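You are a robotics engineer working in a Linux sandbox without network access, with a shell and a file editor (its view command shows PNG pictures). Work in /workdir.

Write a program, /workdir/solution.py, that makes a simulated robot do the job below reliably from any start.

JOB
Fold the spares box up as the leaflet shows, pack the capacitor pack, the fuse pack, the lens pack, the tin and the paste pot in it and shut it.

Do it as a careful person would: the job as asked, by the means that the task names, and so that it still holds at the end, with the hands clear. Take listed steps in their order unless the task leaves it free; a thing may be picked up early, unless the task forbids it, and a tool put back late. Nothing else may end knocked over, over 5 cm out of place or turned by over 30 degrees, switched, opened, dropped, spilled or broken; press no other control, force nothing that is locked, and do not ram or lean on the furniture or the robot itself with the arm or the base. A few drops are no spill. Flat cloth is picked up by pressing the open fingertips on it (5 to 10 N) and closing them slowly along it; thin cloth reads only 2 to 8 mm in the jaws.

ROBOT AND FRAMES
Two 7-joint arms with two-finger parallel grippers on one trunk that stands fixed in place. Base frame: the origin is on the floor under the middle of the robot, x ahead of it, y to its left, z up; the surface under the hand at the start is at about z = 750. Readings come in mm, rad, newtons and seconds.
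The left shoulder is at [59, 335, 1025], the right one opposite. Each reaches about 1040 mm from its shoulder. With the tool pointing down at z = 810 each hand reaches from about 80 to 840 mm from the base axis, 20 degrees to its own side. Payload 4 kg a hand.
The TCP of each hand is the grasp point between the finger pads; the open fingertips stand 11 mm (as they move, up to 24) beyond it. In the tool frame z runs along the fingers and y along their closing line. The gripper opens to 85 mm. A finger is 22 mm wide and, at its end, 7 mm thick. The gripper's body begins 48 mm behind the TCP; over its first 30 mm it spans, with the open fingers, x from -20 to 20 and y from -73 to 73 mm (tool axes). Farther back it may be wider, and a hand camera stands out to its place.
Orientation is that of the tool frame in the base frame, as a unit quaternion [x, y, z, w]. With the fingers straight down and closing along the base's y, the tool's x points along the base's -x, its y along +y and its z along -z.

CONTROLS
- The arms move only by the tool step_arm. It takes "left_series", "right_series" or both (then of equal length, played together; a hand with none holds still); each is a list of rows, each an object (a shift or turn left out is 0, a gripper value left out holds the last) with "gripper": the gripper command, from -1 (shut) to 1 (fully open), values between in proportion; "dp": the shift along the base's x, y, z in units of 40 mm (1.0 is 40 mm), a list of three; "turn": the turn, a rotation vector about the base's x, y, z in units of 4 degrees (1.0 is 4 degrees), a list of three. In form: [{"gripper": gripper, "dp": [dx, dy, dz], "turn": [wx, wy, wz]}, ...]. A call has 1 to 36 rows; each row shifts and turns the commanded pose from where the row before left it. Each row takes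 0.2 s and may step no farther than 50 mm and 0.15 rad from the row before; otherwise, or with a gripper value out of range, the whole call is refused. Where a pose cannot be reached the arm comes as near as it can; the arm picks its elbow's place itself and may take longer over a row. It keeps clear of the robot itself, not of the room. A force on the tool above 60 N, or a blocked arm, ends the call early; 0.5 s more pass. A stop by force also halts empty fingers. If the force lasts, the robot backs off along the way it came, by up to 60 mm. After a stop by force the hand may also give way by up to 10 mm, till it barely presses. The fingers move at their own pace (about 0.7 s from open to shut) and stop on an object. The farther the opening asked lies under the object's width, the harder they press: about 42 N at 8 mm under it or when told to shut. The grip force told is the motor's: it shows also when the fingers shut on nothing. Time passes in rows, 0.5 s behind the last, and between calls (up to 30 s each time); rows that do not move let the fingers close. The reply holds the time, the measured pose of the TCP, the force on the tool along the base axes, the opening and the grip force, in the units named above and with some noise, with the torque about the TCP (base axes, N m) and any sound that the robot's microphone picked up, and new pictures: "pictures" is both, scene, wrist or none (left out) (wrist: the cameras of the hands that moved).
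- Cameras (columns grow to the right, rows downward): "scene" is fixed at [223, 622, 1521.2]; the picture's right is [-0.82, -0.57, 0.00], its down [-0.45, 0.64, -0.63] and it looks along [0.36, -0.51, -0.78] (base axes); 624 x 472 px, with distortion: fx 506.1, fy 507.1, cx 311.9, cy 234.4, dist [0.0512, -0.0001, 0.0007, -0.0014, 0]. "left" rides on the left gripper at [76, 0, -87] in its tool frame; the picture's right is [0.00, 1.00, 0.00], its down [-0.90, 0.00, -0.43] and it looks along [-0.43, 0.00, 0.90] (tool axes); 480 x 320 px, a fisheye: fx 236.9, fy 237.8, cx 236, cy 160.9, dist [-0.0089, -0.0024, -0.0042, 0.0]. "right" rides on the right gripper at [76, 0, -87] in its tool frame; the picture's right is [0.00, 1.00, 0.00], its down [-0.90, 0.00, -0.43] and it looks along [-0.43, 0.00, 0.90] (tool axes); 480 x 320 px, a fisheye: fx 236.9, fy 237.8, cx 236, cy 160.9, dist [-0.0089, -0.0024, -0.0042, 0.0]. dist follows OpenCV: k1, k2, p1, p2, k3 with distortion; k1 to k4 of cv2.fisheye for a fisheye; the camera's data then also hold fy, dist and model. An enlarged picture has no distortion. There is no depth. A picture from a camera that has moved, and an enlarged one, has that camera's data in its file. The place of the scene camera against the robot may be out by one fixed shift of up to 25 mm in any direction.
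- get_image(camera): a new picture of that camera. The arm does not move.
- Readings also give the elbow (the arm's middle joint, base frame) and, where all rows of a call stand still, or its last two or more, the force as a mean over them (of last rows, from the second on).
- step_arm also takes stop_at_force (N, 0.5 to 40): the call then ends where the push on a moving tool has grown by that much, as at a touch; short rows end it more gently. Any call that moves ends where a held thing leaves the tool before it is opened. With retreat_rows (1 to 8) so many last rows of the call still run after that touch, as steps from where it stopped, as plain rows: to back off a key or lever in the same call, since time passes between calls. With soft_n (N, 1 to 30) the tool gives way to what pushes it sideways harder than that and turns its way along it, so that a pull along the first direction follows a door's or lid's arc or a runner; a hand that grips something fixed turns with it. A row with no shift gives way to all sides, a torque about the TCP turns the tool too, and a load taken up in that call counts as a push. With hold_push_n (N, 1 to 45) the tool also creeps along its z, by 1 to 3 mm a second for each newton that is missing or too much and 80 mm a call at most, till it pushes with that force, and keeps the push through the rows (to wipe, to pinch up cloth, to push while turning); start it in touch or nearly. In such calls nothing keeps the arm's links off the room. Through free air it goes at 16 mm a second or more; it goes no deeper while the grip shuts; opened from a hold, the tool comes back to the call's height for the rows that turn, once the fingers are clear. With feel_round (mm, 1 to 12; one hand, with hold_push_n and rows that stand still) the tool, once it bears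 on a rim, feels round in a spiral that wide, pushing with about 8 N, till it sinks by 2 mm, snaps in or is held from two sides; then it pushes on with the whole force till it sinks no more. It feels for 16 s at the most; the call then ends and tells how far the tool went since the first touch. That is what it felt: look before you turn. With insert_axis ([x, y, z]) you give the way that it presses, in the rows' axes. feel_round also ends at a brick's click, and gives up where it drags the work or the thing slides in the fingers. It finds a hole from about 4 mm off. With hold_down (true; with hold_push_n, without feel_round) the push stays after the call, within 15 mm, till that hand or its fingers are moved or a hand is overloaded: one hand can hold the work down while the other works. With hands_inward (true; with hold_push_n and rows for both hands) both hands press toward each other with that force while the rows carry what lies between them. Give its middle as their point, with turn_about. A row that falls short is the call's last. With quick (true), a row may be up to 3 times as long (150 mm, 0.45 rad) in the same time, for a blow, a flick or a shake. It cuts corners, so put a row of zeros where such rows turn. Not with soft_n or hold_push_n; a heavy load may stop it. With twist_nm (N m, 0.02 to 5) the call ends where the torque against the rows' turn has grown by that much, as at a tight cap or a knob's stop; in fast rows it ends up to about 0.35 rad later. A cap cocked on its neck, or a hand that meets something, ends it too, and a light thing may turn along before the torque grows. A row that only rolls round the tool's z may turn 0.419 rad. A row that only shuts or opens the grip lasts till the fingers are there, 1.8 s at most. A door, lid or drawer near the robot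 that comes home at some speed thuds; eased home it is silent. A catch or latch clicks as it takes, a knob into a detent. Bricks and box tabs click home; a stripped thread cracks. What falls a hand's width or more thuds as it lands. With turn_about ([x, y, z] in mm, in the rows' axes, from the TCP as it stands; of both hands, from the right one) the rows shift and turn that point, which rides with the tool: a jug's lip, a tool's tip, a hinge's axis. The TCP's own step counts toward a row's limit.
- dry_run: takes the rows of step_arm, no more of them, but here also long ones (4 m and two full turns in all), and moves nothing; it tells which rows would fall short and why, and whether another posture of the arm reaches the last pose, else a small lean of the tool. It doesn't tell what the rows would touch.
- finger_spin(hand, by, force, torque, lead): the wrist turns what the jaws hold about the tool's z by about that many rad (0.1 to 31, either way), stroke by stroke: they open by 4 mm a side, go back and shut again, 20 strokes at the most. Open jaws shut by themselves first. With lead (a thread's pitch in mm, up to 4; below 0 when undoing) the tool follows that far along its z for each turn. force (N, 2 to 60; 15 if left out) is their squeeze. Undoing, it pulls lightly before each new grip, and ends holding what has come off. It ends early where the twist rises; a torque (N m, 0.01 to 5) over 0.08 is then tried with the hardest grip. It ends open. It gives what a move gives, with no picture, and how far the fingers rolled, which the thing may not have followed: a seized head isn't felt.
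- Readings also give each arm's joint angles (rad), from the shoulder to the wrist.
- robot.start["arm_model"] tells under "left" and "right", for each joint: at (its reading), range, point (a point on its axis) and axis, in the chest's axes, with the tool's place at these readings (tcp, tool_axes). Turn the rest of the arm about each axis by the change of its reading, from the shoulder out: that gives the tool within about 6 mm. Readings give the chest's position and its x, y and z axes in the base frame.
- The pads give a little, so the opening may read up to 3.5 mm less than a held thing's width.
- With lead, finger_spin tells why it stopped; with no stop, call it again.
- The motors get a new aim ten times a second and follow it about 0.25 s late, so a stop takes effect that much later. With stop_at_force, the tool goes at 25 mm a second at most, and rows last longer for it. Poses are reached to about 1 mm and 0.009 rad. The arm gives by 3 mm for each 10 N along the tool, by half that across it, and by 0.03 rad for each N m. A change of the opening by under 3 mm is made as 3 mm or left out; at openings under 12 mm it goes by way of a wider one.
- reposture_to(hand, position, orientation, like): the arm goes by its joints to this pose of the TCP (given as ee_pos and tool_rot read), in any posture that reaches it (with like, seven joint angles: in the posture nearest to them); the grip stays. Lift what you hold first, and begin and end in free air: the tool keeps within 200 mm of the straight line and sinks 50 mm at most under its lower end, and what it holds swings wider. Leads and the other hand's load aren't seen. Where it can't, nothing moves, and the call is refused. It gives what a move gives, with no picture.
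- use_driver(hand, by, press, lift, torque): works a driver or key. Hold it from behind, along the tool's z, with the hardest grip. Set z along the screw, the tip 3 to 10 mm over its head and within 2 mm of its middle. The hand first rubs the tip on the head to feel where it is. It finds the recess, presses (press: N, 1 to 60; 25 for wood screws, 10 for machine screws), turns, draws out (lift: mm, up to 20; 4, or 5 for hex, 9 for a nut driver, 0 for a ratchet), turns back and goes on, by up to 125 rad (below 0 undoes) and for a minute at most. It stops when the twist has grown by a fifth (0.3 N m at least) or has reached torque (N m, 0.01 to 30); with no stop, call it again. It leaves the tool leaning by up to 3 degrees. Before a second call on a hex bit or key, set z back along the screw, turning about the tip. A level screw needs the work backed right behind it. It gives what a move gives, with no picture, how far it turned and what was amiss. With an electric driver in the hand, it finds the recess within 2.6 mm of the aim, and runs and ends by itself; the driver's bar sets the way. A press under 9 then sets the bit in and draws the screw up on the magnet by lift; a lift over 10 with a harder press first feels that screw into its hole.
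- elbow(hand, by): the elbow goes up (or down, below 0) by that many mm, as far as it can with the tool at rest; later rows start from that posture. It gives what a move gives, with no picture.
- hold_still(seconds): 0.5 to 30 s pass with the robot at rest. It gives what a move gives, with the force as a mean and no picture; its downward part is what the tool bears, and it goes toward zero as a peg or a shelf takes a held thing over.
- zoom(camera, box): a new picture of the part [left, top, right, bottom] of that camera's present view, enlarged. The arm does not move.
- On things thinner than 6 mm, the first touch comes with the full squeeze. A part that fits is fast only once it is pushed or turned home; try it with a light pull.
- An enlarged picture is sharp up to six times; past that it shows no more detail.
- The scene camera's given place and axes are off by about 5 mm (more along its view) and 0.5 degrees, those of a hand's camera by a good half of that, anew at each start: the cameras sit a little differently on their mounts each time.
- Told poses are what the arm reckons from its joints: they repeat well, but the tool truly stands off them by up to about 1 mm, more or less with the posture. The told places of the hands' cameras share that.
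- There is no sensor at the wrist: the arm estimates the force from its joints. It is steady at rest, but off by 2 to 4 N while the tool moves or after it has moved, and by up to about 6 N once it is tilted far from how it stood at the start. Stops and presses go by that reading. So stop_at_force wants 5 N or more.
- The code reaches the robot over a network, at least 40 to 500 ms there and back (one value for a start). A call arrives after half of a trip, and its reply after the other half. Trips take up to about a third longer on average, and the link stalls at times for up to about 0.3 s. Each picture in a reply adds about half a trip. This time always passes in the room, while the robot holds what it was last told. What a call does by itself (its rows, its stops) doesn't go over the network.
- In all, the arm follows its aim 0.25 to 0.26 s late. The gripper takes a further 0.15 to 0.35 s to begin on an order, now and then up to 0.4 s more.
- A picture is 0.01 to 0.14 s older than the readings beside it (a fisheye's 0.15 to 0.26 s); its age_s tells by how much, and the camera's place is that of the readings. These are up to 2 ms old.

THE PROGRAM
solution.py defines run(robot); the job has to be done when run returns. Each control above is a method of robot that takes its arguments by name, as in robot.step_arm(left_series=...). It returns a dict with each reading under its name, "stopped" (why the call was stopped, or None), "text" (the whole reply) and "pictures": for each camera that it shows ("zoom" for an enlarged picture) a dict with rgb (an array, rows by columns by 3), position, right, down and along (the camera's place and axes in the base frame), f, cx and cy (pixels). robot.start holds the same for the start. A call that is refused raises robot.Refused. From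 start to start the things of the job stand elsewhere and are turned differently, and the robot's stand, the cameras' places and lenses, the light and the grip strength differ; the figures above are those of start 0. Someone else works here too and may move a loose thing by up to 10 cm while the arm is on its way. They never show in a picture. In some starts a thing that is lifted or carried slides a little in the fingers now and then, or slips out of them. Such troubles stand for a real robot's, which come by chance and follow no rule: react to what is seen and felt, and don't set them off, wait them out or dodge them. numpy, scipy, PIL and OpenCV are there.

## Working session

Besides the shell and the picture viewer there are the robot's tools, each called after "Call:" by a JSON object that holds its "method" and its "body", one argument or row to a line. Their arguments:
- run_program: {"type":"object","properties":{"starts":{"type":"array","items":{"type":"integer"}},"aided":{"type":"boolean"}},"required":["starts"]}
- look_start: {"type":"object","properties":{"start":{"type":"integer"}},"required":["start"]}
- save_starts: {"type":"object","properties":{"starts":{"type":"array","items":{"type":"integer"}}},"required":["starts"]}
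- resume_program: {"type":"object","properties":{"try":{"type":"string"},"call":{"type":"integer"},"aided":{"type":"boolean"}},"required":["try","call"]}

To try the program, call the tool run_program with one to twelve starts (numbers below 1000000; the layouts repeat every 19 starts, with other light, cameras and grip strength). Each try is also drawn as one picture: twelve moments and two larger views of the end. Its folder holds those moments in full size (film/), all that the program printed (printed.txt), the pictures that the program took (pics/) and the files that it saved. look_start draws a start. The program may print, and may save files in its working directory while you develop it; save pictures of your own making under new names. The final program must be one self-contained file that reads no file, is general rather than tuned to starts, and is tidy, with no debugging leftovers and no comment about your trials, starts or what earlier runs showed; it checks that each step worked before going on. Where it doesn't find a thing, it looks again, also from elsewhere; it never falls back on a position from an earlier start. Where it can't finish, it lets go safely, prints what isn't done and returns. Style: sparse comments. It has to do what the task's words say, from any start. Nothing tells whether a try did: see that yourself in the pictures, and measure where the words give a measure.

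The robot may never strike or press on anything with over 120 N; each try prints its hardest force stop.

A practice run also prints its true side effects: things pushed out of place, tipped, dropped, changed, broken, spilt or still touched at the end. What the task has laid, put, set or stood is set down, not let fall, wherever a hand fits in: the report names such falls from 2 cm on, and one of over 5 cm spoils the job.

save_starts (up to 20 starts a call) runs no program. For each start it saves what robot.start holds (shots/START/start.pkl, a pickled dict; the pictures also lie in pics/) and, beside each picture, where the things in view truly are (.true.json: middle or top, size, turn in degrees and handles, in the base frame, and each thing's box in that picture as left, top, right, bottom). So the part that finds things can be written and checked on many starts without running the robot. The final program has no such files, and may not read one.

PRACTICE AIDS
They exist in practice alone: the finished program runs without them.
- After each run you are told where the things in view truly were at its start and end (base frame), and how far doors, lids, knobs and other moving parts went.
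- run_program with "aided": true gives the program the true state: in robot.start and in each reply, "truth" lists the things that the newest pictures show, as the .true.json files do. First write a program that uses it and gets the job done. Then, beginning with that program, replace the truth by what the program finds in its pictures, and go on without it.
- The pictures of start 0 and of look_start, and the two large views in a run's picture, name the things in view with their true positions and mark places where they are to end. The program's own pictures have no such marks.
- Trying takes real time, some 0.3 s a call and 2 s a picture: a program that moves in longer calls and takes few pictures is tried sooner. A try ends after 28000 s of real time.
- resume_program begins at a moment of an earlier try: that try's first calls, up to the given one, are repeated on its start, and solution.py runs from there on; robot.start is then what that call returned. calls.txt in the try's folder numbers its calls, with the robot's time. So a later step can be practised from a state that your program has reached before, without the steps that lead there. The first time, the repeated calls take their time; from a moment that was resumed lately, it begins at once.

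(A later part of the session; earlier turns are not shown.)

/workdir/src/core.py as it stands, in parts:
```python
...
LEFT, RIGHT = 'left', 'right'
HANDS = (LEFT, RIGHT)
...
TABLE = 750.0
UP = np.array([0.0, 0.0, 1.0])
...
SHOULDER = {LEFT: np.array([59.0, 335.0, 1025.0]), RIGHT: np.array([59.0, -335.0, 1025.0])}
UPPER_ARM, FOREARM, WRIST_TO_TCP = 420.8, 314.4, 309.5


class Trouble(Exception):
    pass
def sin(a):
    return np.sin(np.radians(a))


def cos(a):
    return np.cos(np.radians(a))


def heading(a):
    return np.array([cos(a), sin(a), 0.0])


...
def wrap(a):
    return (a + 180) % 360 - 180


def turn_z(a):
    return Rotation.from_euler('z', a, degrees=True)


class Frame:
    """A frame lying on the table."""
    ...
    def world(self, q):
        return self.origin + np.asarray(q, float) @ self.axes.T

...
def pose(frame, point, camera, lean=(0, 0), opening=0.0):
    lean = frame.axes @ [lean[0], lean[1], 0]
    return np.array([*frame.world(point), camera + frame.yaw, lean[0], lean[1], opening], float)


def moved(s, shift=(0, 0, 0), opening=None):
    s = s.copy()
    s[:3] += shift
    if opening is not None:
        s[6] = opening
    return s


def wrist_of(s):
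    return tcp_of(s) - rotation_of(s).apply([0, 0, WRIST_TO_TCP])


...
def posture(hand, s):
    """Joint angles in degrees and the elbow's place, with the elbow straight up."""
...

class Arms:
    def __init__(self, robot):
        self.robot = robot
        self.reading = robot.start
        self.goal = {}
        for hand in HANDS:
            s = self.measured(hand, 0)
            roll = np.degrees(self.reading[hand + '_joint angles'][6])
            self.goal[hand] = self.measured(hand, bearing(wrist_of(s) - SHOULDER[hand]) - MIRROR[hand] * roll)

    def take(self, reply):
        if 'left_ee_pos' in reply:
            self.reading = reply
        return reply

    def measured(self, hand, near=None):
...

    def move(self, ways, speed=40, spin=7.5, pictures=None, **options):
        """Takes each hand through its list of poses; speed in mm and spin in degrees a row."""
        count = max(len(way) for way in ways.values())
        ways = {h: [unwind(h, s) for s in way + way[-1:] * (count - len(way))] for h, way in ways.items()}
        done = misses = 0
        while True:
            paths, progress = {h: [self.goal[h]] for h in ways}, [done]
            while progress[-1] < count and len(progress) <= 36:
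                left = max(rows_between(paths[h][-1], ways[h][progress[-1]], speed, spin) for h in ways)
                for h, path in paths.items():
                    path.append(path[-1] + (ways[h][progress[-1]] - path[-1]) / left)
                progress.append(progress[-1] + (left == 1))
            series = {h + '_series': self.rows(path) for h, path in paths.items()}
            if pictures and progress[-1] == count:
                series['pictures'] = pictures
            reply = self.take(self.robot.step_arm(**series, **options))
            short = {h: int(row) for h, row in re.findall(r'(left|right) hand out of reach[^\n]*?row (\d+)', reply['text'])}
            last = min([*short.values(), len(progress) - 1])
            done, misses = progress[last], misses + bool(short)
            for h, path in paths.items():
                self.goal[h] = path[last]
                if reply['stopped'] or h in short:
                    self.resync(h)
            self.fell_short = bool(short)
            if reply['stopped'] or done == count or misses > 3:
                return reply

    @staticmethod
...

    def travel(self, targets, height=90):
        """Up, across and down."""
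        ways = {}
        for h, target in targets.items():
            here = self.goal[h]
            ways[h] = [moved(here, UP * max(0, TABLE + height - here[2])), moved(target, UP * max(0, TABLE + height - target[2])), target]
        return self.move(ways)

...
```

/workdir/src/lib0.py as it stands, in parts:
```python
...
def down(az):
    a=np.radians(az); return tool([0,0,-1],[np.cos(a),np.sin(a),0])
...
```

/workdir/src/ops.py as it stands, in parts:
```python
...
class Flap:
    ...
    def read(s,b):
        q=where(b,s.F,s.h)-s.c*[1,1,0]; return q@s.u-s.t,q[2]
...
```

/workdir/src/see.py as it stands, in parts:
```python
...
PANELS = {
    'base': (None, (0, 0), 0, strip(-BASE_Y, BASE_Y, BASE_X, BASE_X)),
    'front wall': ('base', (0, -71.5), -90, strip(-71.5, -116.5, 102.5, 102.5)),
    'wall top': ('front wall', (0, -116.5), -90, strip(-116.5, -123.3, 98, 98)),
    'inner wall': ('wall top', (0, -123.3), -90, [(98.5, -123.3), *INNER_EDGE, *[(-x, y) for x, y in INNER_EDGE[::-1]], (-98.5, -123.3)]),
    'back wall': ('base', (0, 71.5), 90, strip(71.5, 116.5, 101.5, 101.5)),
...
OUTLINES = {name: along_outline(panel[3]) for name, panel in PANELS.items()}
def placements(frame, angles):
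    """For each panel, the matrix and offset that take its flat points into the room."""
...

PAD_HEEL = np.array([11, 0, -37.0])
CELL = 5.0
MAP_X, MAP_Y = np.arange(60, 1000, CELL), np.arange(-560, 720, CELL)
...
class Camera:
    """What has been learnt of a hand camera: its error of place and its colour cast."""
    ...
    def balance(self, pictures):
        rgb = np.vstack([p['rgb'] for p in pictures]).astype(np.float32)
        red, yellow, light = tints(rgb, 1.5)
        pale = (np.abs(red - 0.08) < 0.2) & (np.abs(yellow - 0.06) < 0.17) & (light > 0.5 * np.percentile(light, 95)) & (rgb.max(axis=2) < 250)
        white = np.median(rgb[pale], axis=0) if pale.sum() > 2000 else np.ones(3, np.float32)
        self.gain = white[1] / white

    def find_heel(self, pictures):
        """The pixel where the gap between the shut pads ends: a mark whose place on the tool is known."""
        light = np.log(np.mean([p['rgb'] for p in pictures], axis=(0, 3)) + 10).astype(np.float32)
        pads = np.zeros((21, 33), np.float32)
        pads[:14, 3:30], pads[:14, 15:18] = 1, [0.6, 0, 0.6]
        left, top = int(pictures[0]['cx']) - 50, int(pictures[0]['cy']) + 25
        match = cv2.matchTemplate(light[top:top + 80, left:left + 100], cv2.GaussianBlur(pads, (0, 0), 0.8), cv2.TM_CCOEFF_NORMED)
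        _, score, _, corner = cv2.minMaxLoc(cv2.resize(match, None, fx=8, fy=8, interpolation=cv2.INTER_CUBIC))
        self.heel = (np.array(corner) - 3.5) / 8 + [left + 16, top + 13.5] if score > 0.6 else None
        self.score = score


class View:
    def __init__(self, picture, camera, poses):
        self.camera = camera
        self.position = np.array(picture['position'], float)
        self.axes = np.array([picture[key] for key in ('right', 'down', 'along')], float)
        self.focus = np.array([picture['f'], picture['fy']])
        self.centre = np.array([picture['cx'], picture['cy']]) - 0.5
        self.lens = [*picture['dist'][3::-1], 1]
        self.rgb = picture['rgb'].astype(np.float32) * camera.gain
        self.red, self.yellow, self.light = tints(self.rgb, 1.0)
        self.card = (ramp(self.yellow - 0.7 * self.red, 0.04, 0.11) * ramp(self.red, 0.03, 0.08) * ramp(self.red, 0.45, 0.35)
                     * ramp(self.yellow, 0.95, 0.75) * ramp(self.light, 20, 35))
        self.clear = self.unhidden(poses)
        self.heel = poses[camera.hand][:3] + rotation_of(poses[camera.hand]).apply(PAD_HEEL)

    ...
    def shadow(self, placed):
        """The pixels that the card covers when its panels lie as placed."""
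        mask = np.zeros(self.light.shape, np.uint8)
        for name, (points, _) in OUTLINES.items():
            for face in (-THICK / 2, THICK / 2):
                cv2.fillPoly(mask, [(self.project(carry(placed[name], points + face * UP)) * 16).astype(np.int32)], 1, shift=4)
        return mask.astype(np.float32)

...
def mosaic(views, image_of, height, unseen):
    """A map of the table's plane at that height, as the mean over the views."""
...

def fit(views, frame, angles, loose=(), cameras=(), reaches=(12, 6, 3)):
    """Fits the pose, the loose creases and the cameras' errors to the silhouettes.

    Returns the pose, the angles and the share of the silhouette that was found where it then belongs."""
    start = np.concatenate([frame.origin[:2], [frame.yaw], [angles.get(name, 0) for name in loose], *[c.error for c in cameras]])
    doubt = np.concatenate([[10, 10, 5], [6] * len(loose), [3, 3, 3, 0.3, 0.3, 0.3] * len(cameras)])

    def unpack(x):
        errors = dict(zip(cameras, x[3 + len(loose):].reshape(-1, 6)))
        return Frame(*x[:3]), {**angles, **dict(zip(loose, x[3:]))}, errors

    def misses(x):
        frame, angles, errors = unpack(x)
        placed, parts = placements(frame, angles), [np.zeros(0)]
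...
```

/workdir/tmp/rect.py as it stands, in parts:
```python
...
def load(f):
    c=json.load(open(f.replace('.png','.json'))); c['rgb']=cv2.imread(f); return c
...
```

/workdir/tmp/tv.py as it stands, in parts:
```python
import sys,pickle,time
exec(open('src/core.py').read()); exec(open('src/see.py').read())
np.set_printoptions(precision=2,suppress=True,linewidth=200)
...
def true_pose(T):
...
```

```bash
cd /workdir; sed -i "s/self.centre = np.array(\[picture\['cx'\], picture\['cy'\]\]) - 0.5/self.centre = np.array([picture['cx'], picture['cy']])/; s/PAD_HEEL = np.array(\[11, 0, -37.0\])/PAD_HEEL = np.array([11, 0, -36.6])/" src/see.py
cat > tmp/tm.py <<'E'
exec(open('tmp/tv.py').read().split("if __name__")[0])
ims=[]
for s in (2,11,12,17,23,39):
    D,T=pickle.load(open(f'runs/040_start{s}/survey.pkl','rb'))
    C={h:Camera(h) for h in HANDS}
    for h in HANDS: C[h].balance([d['pics'][h] for d in D[:4]])
    V=[View(d['pics'][h],C[h],d['poses']) for d in D[:4] for h in HANDS]
    F,_,q=fit(V,Frame(*true_pose(T)),{},cameras=list(C.values()))
    e=lambda v:(lambda G:np.array([*G.origin[:2],G.yaw]))(fit([v],F,{},reaches=(6,3))[0])
    print(s,*[e(View(d['first'][RIGHT],C[RIGHT],d['poses']))-e(View(d['pics'][RIGHT],C[RIGHT],d['poses'])) for d in D[:4]])
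    def table(v):
        pale=(np.abs(v.red)<0.12)&(np.abs(v.yellow)<0.16)
        return pale&(v.light>0.5*np.percentile(v.light[pale&(v.clear>0)],80))
    def mat(v): return (np.abs(v.red-0.22)<0.11)&(np.abs(v.yellow-0.14)<0.13)&(v.card<0.3)&(v.light>25)
    m=np.stack([mosaic(V,f,0,0) for f in (mat,lambda v:v.card,table)],-1)
    rgb=np.stack([mosaic(V,lambda v:v.rgb[...,k],0,0) for k in (2,1,0)],-1)
    ims.append(np.hstack([m*255,rgb])[::-1,::-1])
cv2.imwrite('tmp/a.png',cv2.resize(np.vstack([np.hstack(ims[i:i+2]) for i in (0,2,4)]),None,fx=1.5,fy=1.5))
E
python3 tmp/tm.py
```

```text
2 [-2.28 -1.15  0.56] [-1.35  2.33 -0.2 ] [ 3.42  5.11 -1.05] [ 0.05  2.98 -0.81]
11 [-0.01 -1.51 -0.23] [ 3.99  0.03 -0.42] [ 2.67  1.28 -0.15] [ 2.16 -0.51 -0.49]
12 [-0.26  0.52  0.09] [ 5.75  0.76 -0.78] [ 4.18  1.64 -0.72] [ 2.72  0.85 -0.48]
17 [-1.14  2.23  0.59] [0.02 0.8  0.14] [ 0.72  0.08 -0.1 ] [-0.77 -1.39  0.13]
23 [-1.31  0.25  0.18] [-0.65 -0.41 -0.01] [ 0.06  1.97 -0.13] [-0.67  0.33  0.08]
39 [-1.88  4.99  0.76] [-0.72  0.56 -0.81] [ 1.85 -0.5  -0.71] [-0.05 -3.72 -0.87][ WARN:0@7.538] global loadsave.cpp:1063 imwrite_ Unsupported depth image for selected encoder is fallbacked to CV_8U.
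```

View /workdir/tmp/a.png

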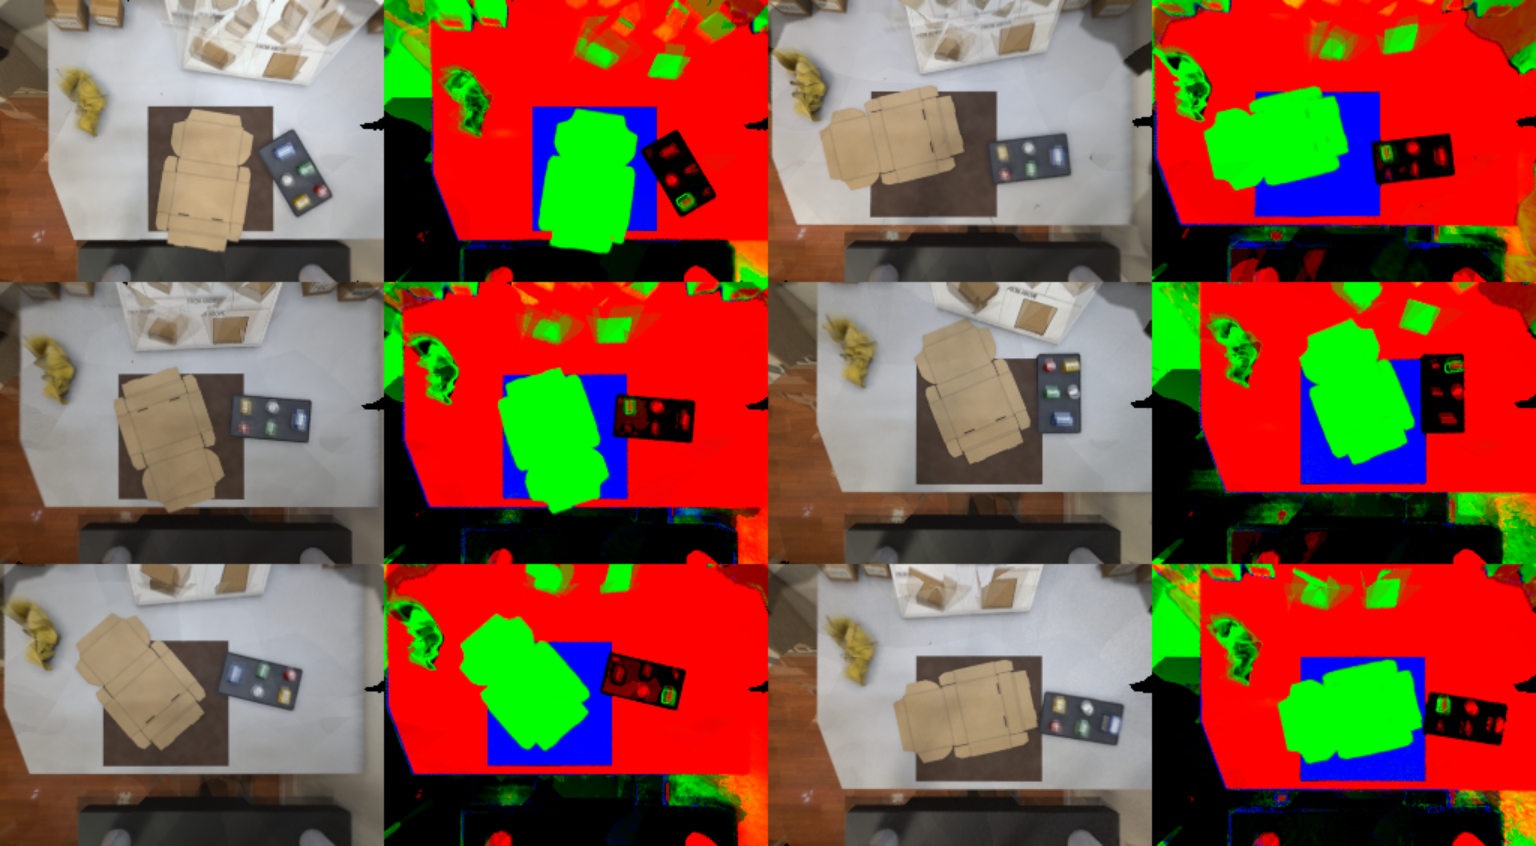

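```bash
cd /workdir; cp src/core.py src/core_old.py; cp src/fold.py src/fold_old.py; cp src/dev.py src/dev_old.py
python3 - <<'E'
s=open('src/core.py').read()
s=s.replace('''def moved(s,''','''def on_edge(frame, point, camera, toward, lean, upper=False):
    """Shut fingers leaning toward a bearing, with the lower or the upper edge of their end at the point."""
    half = FINGER * abs(cos(camera - toward)) + 4 * abs(sin(camera - toward))
    offset = half * (cos(lean) * heading(toward) - sin(lean) * UP)
    return pose(frame, point + (offset if upper else -offset), camera, lean * heading(toward))


def moved(s,''')
s=s.replace("420.8, 314.4, 309.5\n","420.8, 314.4, 309.5\nFINGER = 11.0  # half the width of a finger\nGIVE = 0.6  # mm that a fingertip yields sideways for each newton\n")
s=s.replace('''class Arms:
    def __init__(self, robot):
        self.robot = robot
''','''def ease(hand, s):
    """About how many mm a pose lies inside what the arm can do."""
    span = np.linalg.norm(wrist_of(s) - SHOULDER[hand])
    return min(700 - span, span - 260, 3 * (170 - abs(posture(hand, s)[0][6])), np.hypot(s[0], s[1]) - 270)


class Arms:
    def __init__(self, robot):
        self.robot = robot
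        self.settled = True
''')
s=s.replace('''            self.fell_short = bool(short)
            if reply['stopped'] or done == count or misses > 3:
                return reply
''','''            if misses > 3:
                raise Trouble('a pose is out of reach')
            if reply['stopped'] and 'stop_at_force' not in options:
                raise Trouble(reply['stopped'])
            if reply['stopped'] or done == count:
                return reply
''')
s=s.replace("spin=7.5, pictures=None, **options","spin=7.5, **options")
s=s.replace('''            if pictures and progress[-1] == count:
                series['pictures'] = pictures
''','')
s=s.replace("            reply = self.take(self.robot.step_arm(**series, **options))\n","            reply = self.take(self.robot.step_arm(**series, **options))\n            self.settled = False\n")
a=s.index('    def travel('); 
s=s[:a]+'''    def travel(self, targets, height):
        """Up, across and down."""
        ways = {}
        for h, target in targets.items():
            here = self.goal[h]
            ways[h] = [moved(here, UP * max(0, TABLE + height - here[2])), moved(target, UP * max(0, TABLE + height - target[2])), target]
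        return self.move(ways)

    def wait(self, seconds):
        self.settled = True
        return self.take(self.robot.hold_still(seconds=seconds))

    def look(self, hand):
        if not self.settled:
            self.wait(0.5)
        picture = self.take(self.robot.get_image(camera=hand))['pictures'][hand]
        return picture, {h: self.measured(h) for h in HANDS}
'''
open('src/core.py','w').write(s)

s=open('src/see.py').read()
s=s.replace("        self.score = score\n","")
s=s.replace("def fit(views, frame, angles, loose=(), cameras=(), reaches=(12, 6, 3)):","def fit(views, frame, angles, loose=(), cameras=(), reaches=(12, 6, 3), drift=8):")
s=s.replace("[[10, 10, 5], [6] * len(loose)","[[drift, drift, drift / 3], [4] * len(loose)")
s+='''

def likeliest(views, frame, angles, name, low, high):
    """The angle of a crease at which the card best covers what is card-coloured; a tie goes to the angle expected."""
    expected = angles.get(name, 0)
    candidates = [expected, *np.arange(low, high + 1, 7)]
    cover = [sum(np.sum((v.card - 0.5) * v.clear * v.shadow(placements(frame, {**angles, name: a}))) for v in views) - 2 * abs(a - expected)
             for a in candidates]
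    return float(candidates[np.argmax(cover)])


def on_table(view):
    pale = (np.abs(view.red) < 0.12) & (np.abs(view.yellow) < 0.16) & (view.clear > 0)
    return pale & (view.light > 0.5 * np.percentile(view.light[pale], 80)) if pale.any() else pale


def on_mat(view):
    return (np.abs(view.red - 0.22) < 0.11) & (np.abs(view.yellow - 0.14) < 0.13) & (view.card < 0.3) & (view.light > 25)


def cells_of(points):
    return (np.clip(np.round((points[..., 0] - MAP_X[0]) / CELL), 0, len(MAP_X) - 1).astype(int),
            np.clip(np.round((points[..., 1] - MAP_Y[0]) / CELL), 0, len(MAP_Y) - 1).astype(int))


def free_room(views, frame, angles):
    """A map of the distance to the nearest thing that is not bare table, and the x of the mat's far edge.

    The leaflet stands behind the mat and is as pale as the table, so nothing beyond that edge counts as free."""
    mat = mosaic(views, on_mat, 0, 0)
    blank = mosaic(views, lambda v: cv2.dilate(v.shadow(placements(frame, angles)), np.ones((9, 9))), 0, 0)
    blocked = cv2.medianBlur(np.uint8((mat + mosaic(views, on_table, 0, 0) < 0.5) & (blank < 0.5)), 3)
    blocked = cv2.morphologyEx(blocked, cv2.MORPH_OPEN, np.ones((2, 2)))
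    rows = np.flatnonzero(cv2.morphologyEx(np.uint8(mat > 0.7), cv2.MORPH_OPEN, np.ones((4, 4))).sum(axis=1) > 5)
    far = MAP_X[rows[-1]] if len(rows) else MAP_X[-1]
    blocked[MAP_X > far + 30] = 1
    return CELL * (cv2.distanceTransform(1 - blocked, cv2.DIST_L2, 5) - cv2.distanceTransform(blocked, cv2.DIST_L2, 5)), far
'''
open('src/see.py','w').write(s)
E
cat > src/plan.py <<'E'


# ---------------------------------------------------------------- where to work

RIM = np.vstack([points[::2] for name, (points, _) in OUTLINES.items() if name != 'base']) * [1, 1, 0]
MIDDLE = np.array([0.0, 60.0, 0.0])
FINGER_SPOTS = np.array([(-172, 0, 0), (172, 0, 0), (-160, 196, 0), (160, 196, 0), (0, 315, 0), (0, -180, 0), (-125, -154, 0)], float)
WRIST_SPOTS = {LEFT: [(-150, 196), (150, 196), (0, 370), (-140, 100), (140, 100), (-165, 0)],
               RIGHT: [(-140, -100), (140, -100), (0, -190), (60, 30), (-60, 30)]}


def site_merit(room, origins, yaw):
    """The margin, in mm, of reach and of free table that the folding has at each origin."""
    def place(spots):
        return origins[..., None, :2] + np.asarray(spots)[:, :2] @ turn_z(yaw).as_matrix()[:2, :2].T

    free = room[cells_of(place(np.vstack([RIM, FINGER_SPOTS])))].min(axis=-1)
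    reach = np.inf
    for hand in HANDS:
        spots = place(WRIST_SPOTS[hand])
        span = np.linalg.norm(spots - SHOULDER[hand][:2], axis=-1)
        reach = np.minimum(reach, np.min([680 - span, span - 255, np.linalg.norm(spots, axis=-1) - 280], axis=(0, -1)))
    far_side = np.max([680 - np.linalg.norm(place([(165, 0)])[..., 0, :] - SHOULDER[h][:2], axis=-1) for h in HANDS], axis=0)
    return np.minimum(np.minimum(reach, far_side), 2 * free + 15)


def best_site(room):
    origins = np.stack(np.meshgrid(np.arange(380, 640, 5.0), np.arange(-40, 340, 5.0)), axis=-1).reshape(-1, 2)
    merits = {yaw: site_merit(room, origins, yaw) for yaw in range(-40, 1, 5)}
    yaw = max(merits, key=lambda yaw: merits[yaw].max())
    return Frame(*origins[merits[yaw].argmax()], yaw)


def slide_way(room, start, end, cost_of):
    """Frames that take the blank from start to end, turning it where it has most room."""
    def about(middle, yaw):
        return Frame(*(middle - turn_z(yaw).apply(MIDDLE))[:2], yaw)

    a, b, turn = start.world(MIDDLE), end.world(MIDDLE), wrap(end.yaw - start.yaw)
    best = (np.inf, None)
    for dx in range(-80, 81, 20):
        for dy in range(-80, 81, 20):
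            via = (a + b) / 2 + [dx, dy, 0]
            stations = [(a, 0), (via, 0.15 * turn), (via, 0.85 * turn), (b, turn)]
            way = [about(p + t * (q - p), start.yaw + u + t * (v - u))
                   for (p, u), (q, v) in zip(stations, stations[1:]) for t in (0.25, 0.5, 0.75, 1)]
            squeeze = sum(np.sum(np.maximum(0, 20 - room[cells_of(f.world(RIM))]) ** 2) for f in way) / 100
            cost = squeeze + 0.2 * (np.linalg.norm(via - a) + np.linalg.norm(b - via))
            if cost < best[0]:
                best = min(best, (cost + sum(cost_of(f) for f in way[3::2]), way), key=lambda option: option[0])
    return best[1]
E
cat > tmp/tp.py <<'E'
exec(open('tmp/tv.py').read().split("if __name__")[0]); exec(open('src/plan.py').read())
ims=[]
for s in (2,11,12,17,23,39):
    D,T=pickle.load(open(f'runs/040_start{s}/survey.pkl','rb'))
    C={h:Camera(h) for h in HANDS}
    for h in HANDS: C[h].balance([d['pics'][h] for d in D[:4]])
    V=[View(d['pics'][h],C[h],d['poses']) for d in D[:3] for h in HANDS]
    F,_,q=fit(V,Frame(*true_pose(T)),{},cameras=list(C.values()))
    t=time.time(); room,far=free_room(V,F,{}); G=best_site(room); way=slide_way(room,F,G,lambda f:0)
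    print(s,far,G.origin,G.yaw,site_merit(room,G.origin,G.yaw),[int(room[cells_of(f.world(RIM))].min()) for f in [F]+way],'%.1fs'%(time.time()-t))
    rgb=np.stack([mosaic(V,lambda v:v.rgb[...,k],0,0) for k in (2,1,0)],-1); rgb[room<=0]*=[1,.5,.5]
    im=cv2.resize(rgb.clip(0,255).astype(np.uint8),None,fx=2.5,fy=2.5)
    for f,col in ((way[3],(0,200,0)),(way[7],(0,200,0)),(G,(0,0,255))):
        for p in f.world(np.vstack([RIM,FINGER_SPOTS])): cv2.circle(im,(int((p[1]-MAP_Y[0])/2),int((p[0]-MAP_X[0])/2)),1,col,-1)
    ims.append(im[::-1,::-1])
cv2.imwrite('tmp/a.png',np.vstack([np.hstack(ims[i:i+3]) for i in (0,3)]))
E
python3 tmp/tp.py
```

```text
2 645.0 [470.  80. 750.] -10.0 34.81608303014934 [10, 15, 15, 15, 10, 20, 30, 32, 10, 20, 17, 25, 40] 0.7s
11 690.0 [450. 170. 750.] -40.0 6.422188737178544 [15, 25, 35, 45, 52, 50, 50, 30, 15, 15, 20, 20, 5] 0.7s
12 690.0 [455. 140. 750.] -40.0 27.62669888778919 [10, -10, -10, 5, 10, 5, 15, 25, 10, 10, 15, 10, 10] 0.5s
17 740.0 [475.  80. 750.] -15.0 32.16674978946901 [-105, -75, -45, -15, -15, -15, -5, 10, 25, 20, 15, 15, 10] 0.6s
23 740.0 [485. 125. 750.] -30.0 5.0 [-60, -35, -15, 15, -10, -5, -5, 5, 10, 10, 5, 5, -5] 0.5s
39 690.0 [470.  80. 750.] -10.0 34.81608303014934 [5, 20, 30, 40, 50, 50, 55, 60, 55, 65, 70, 64, 55] 0.5s
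```

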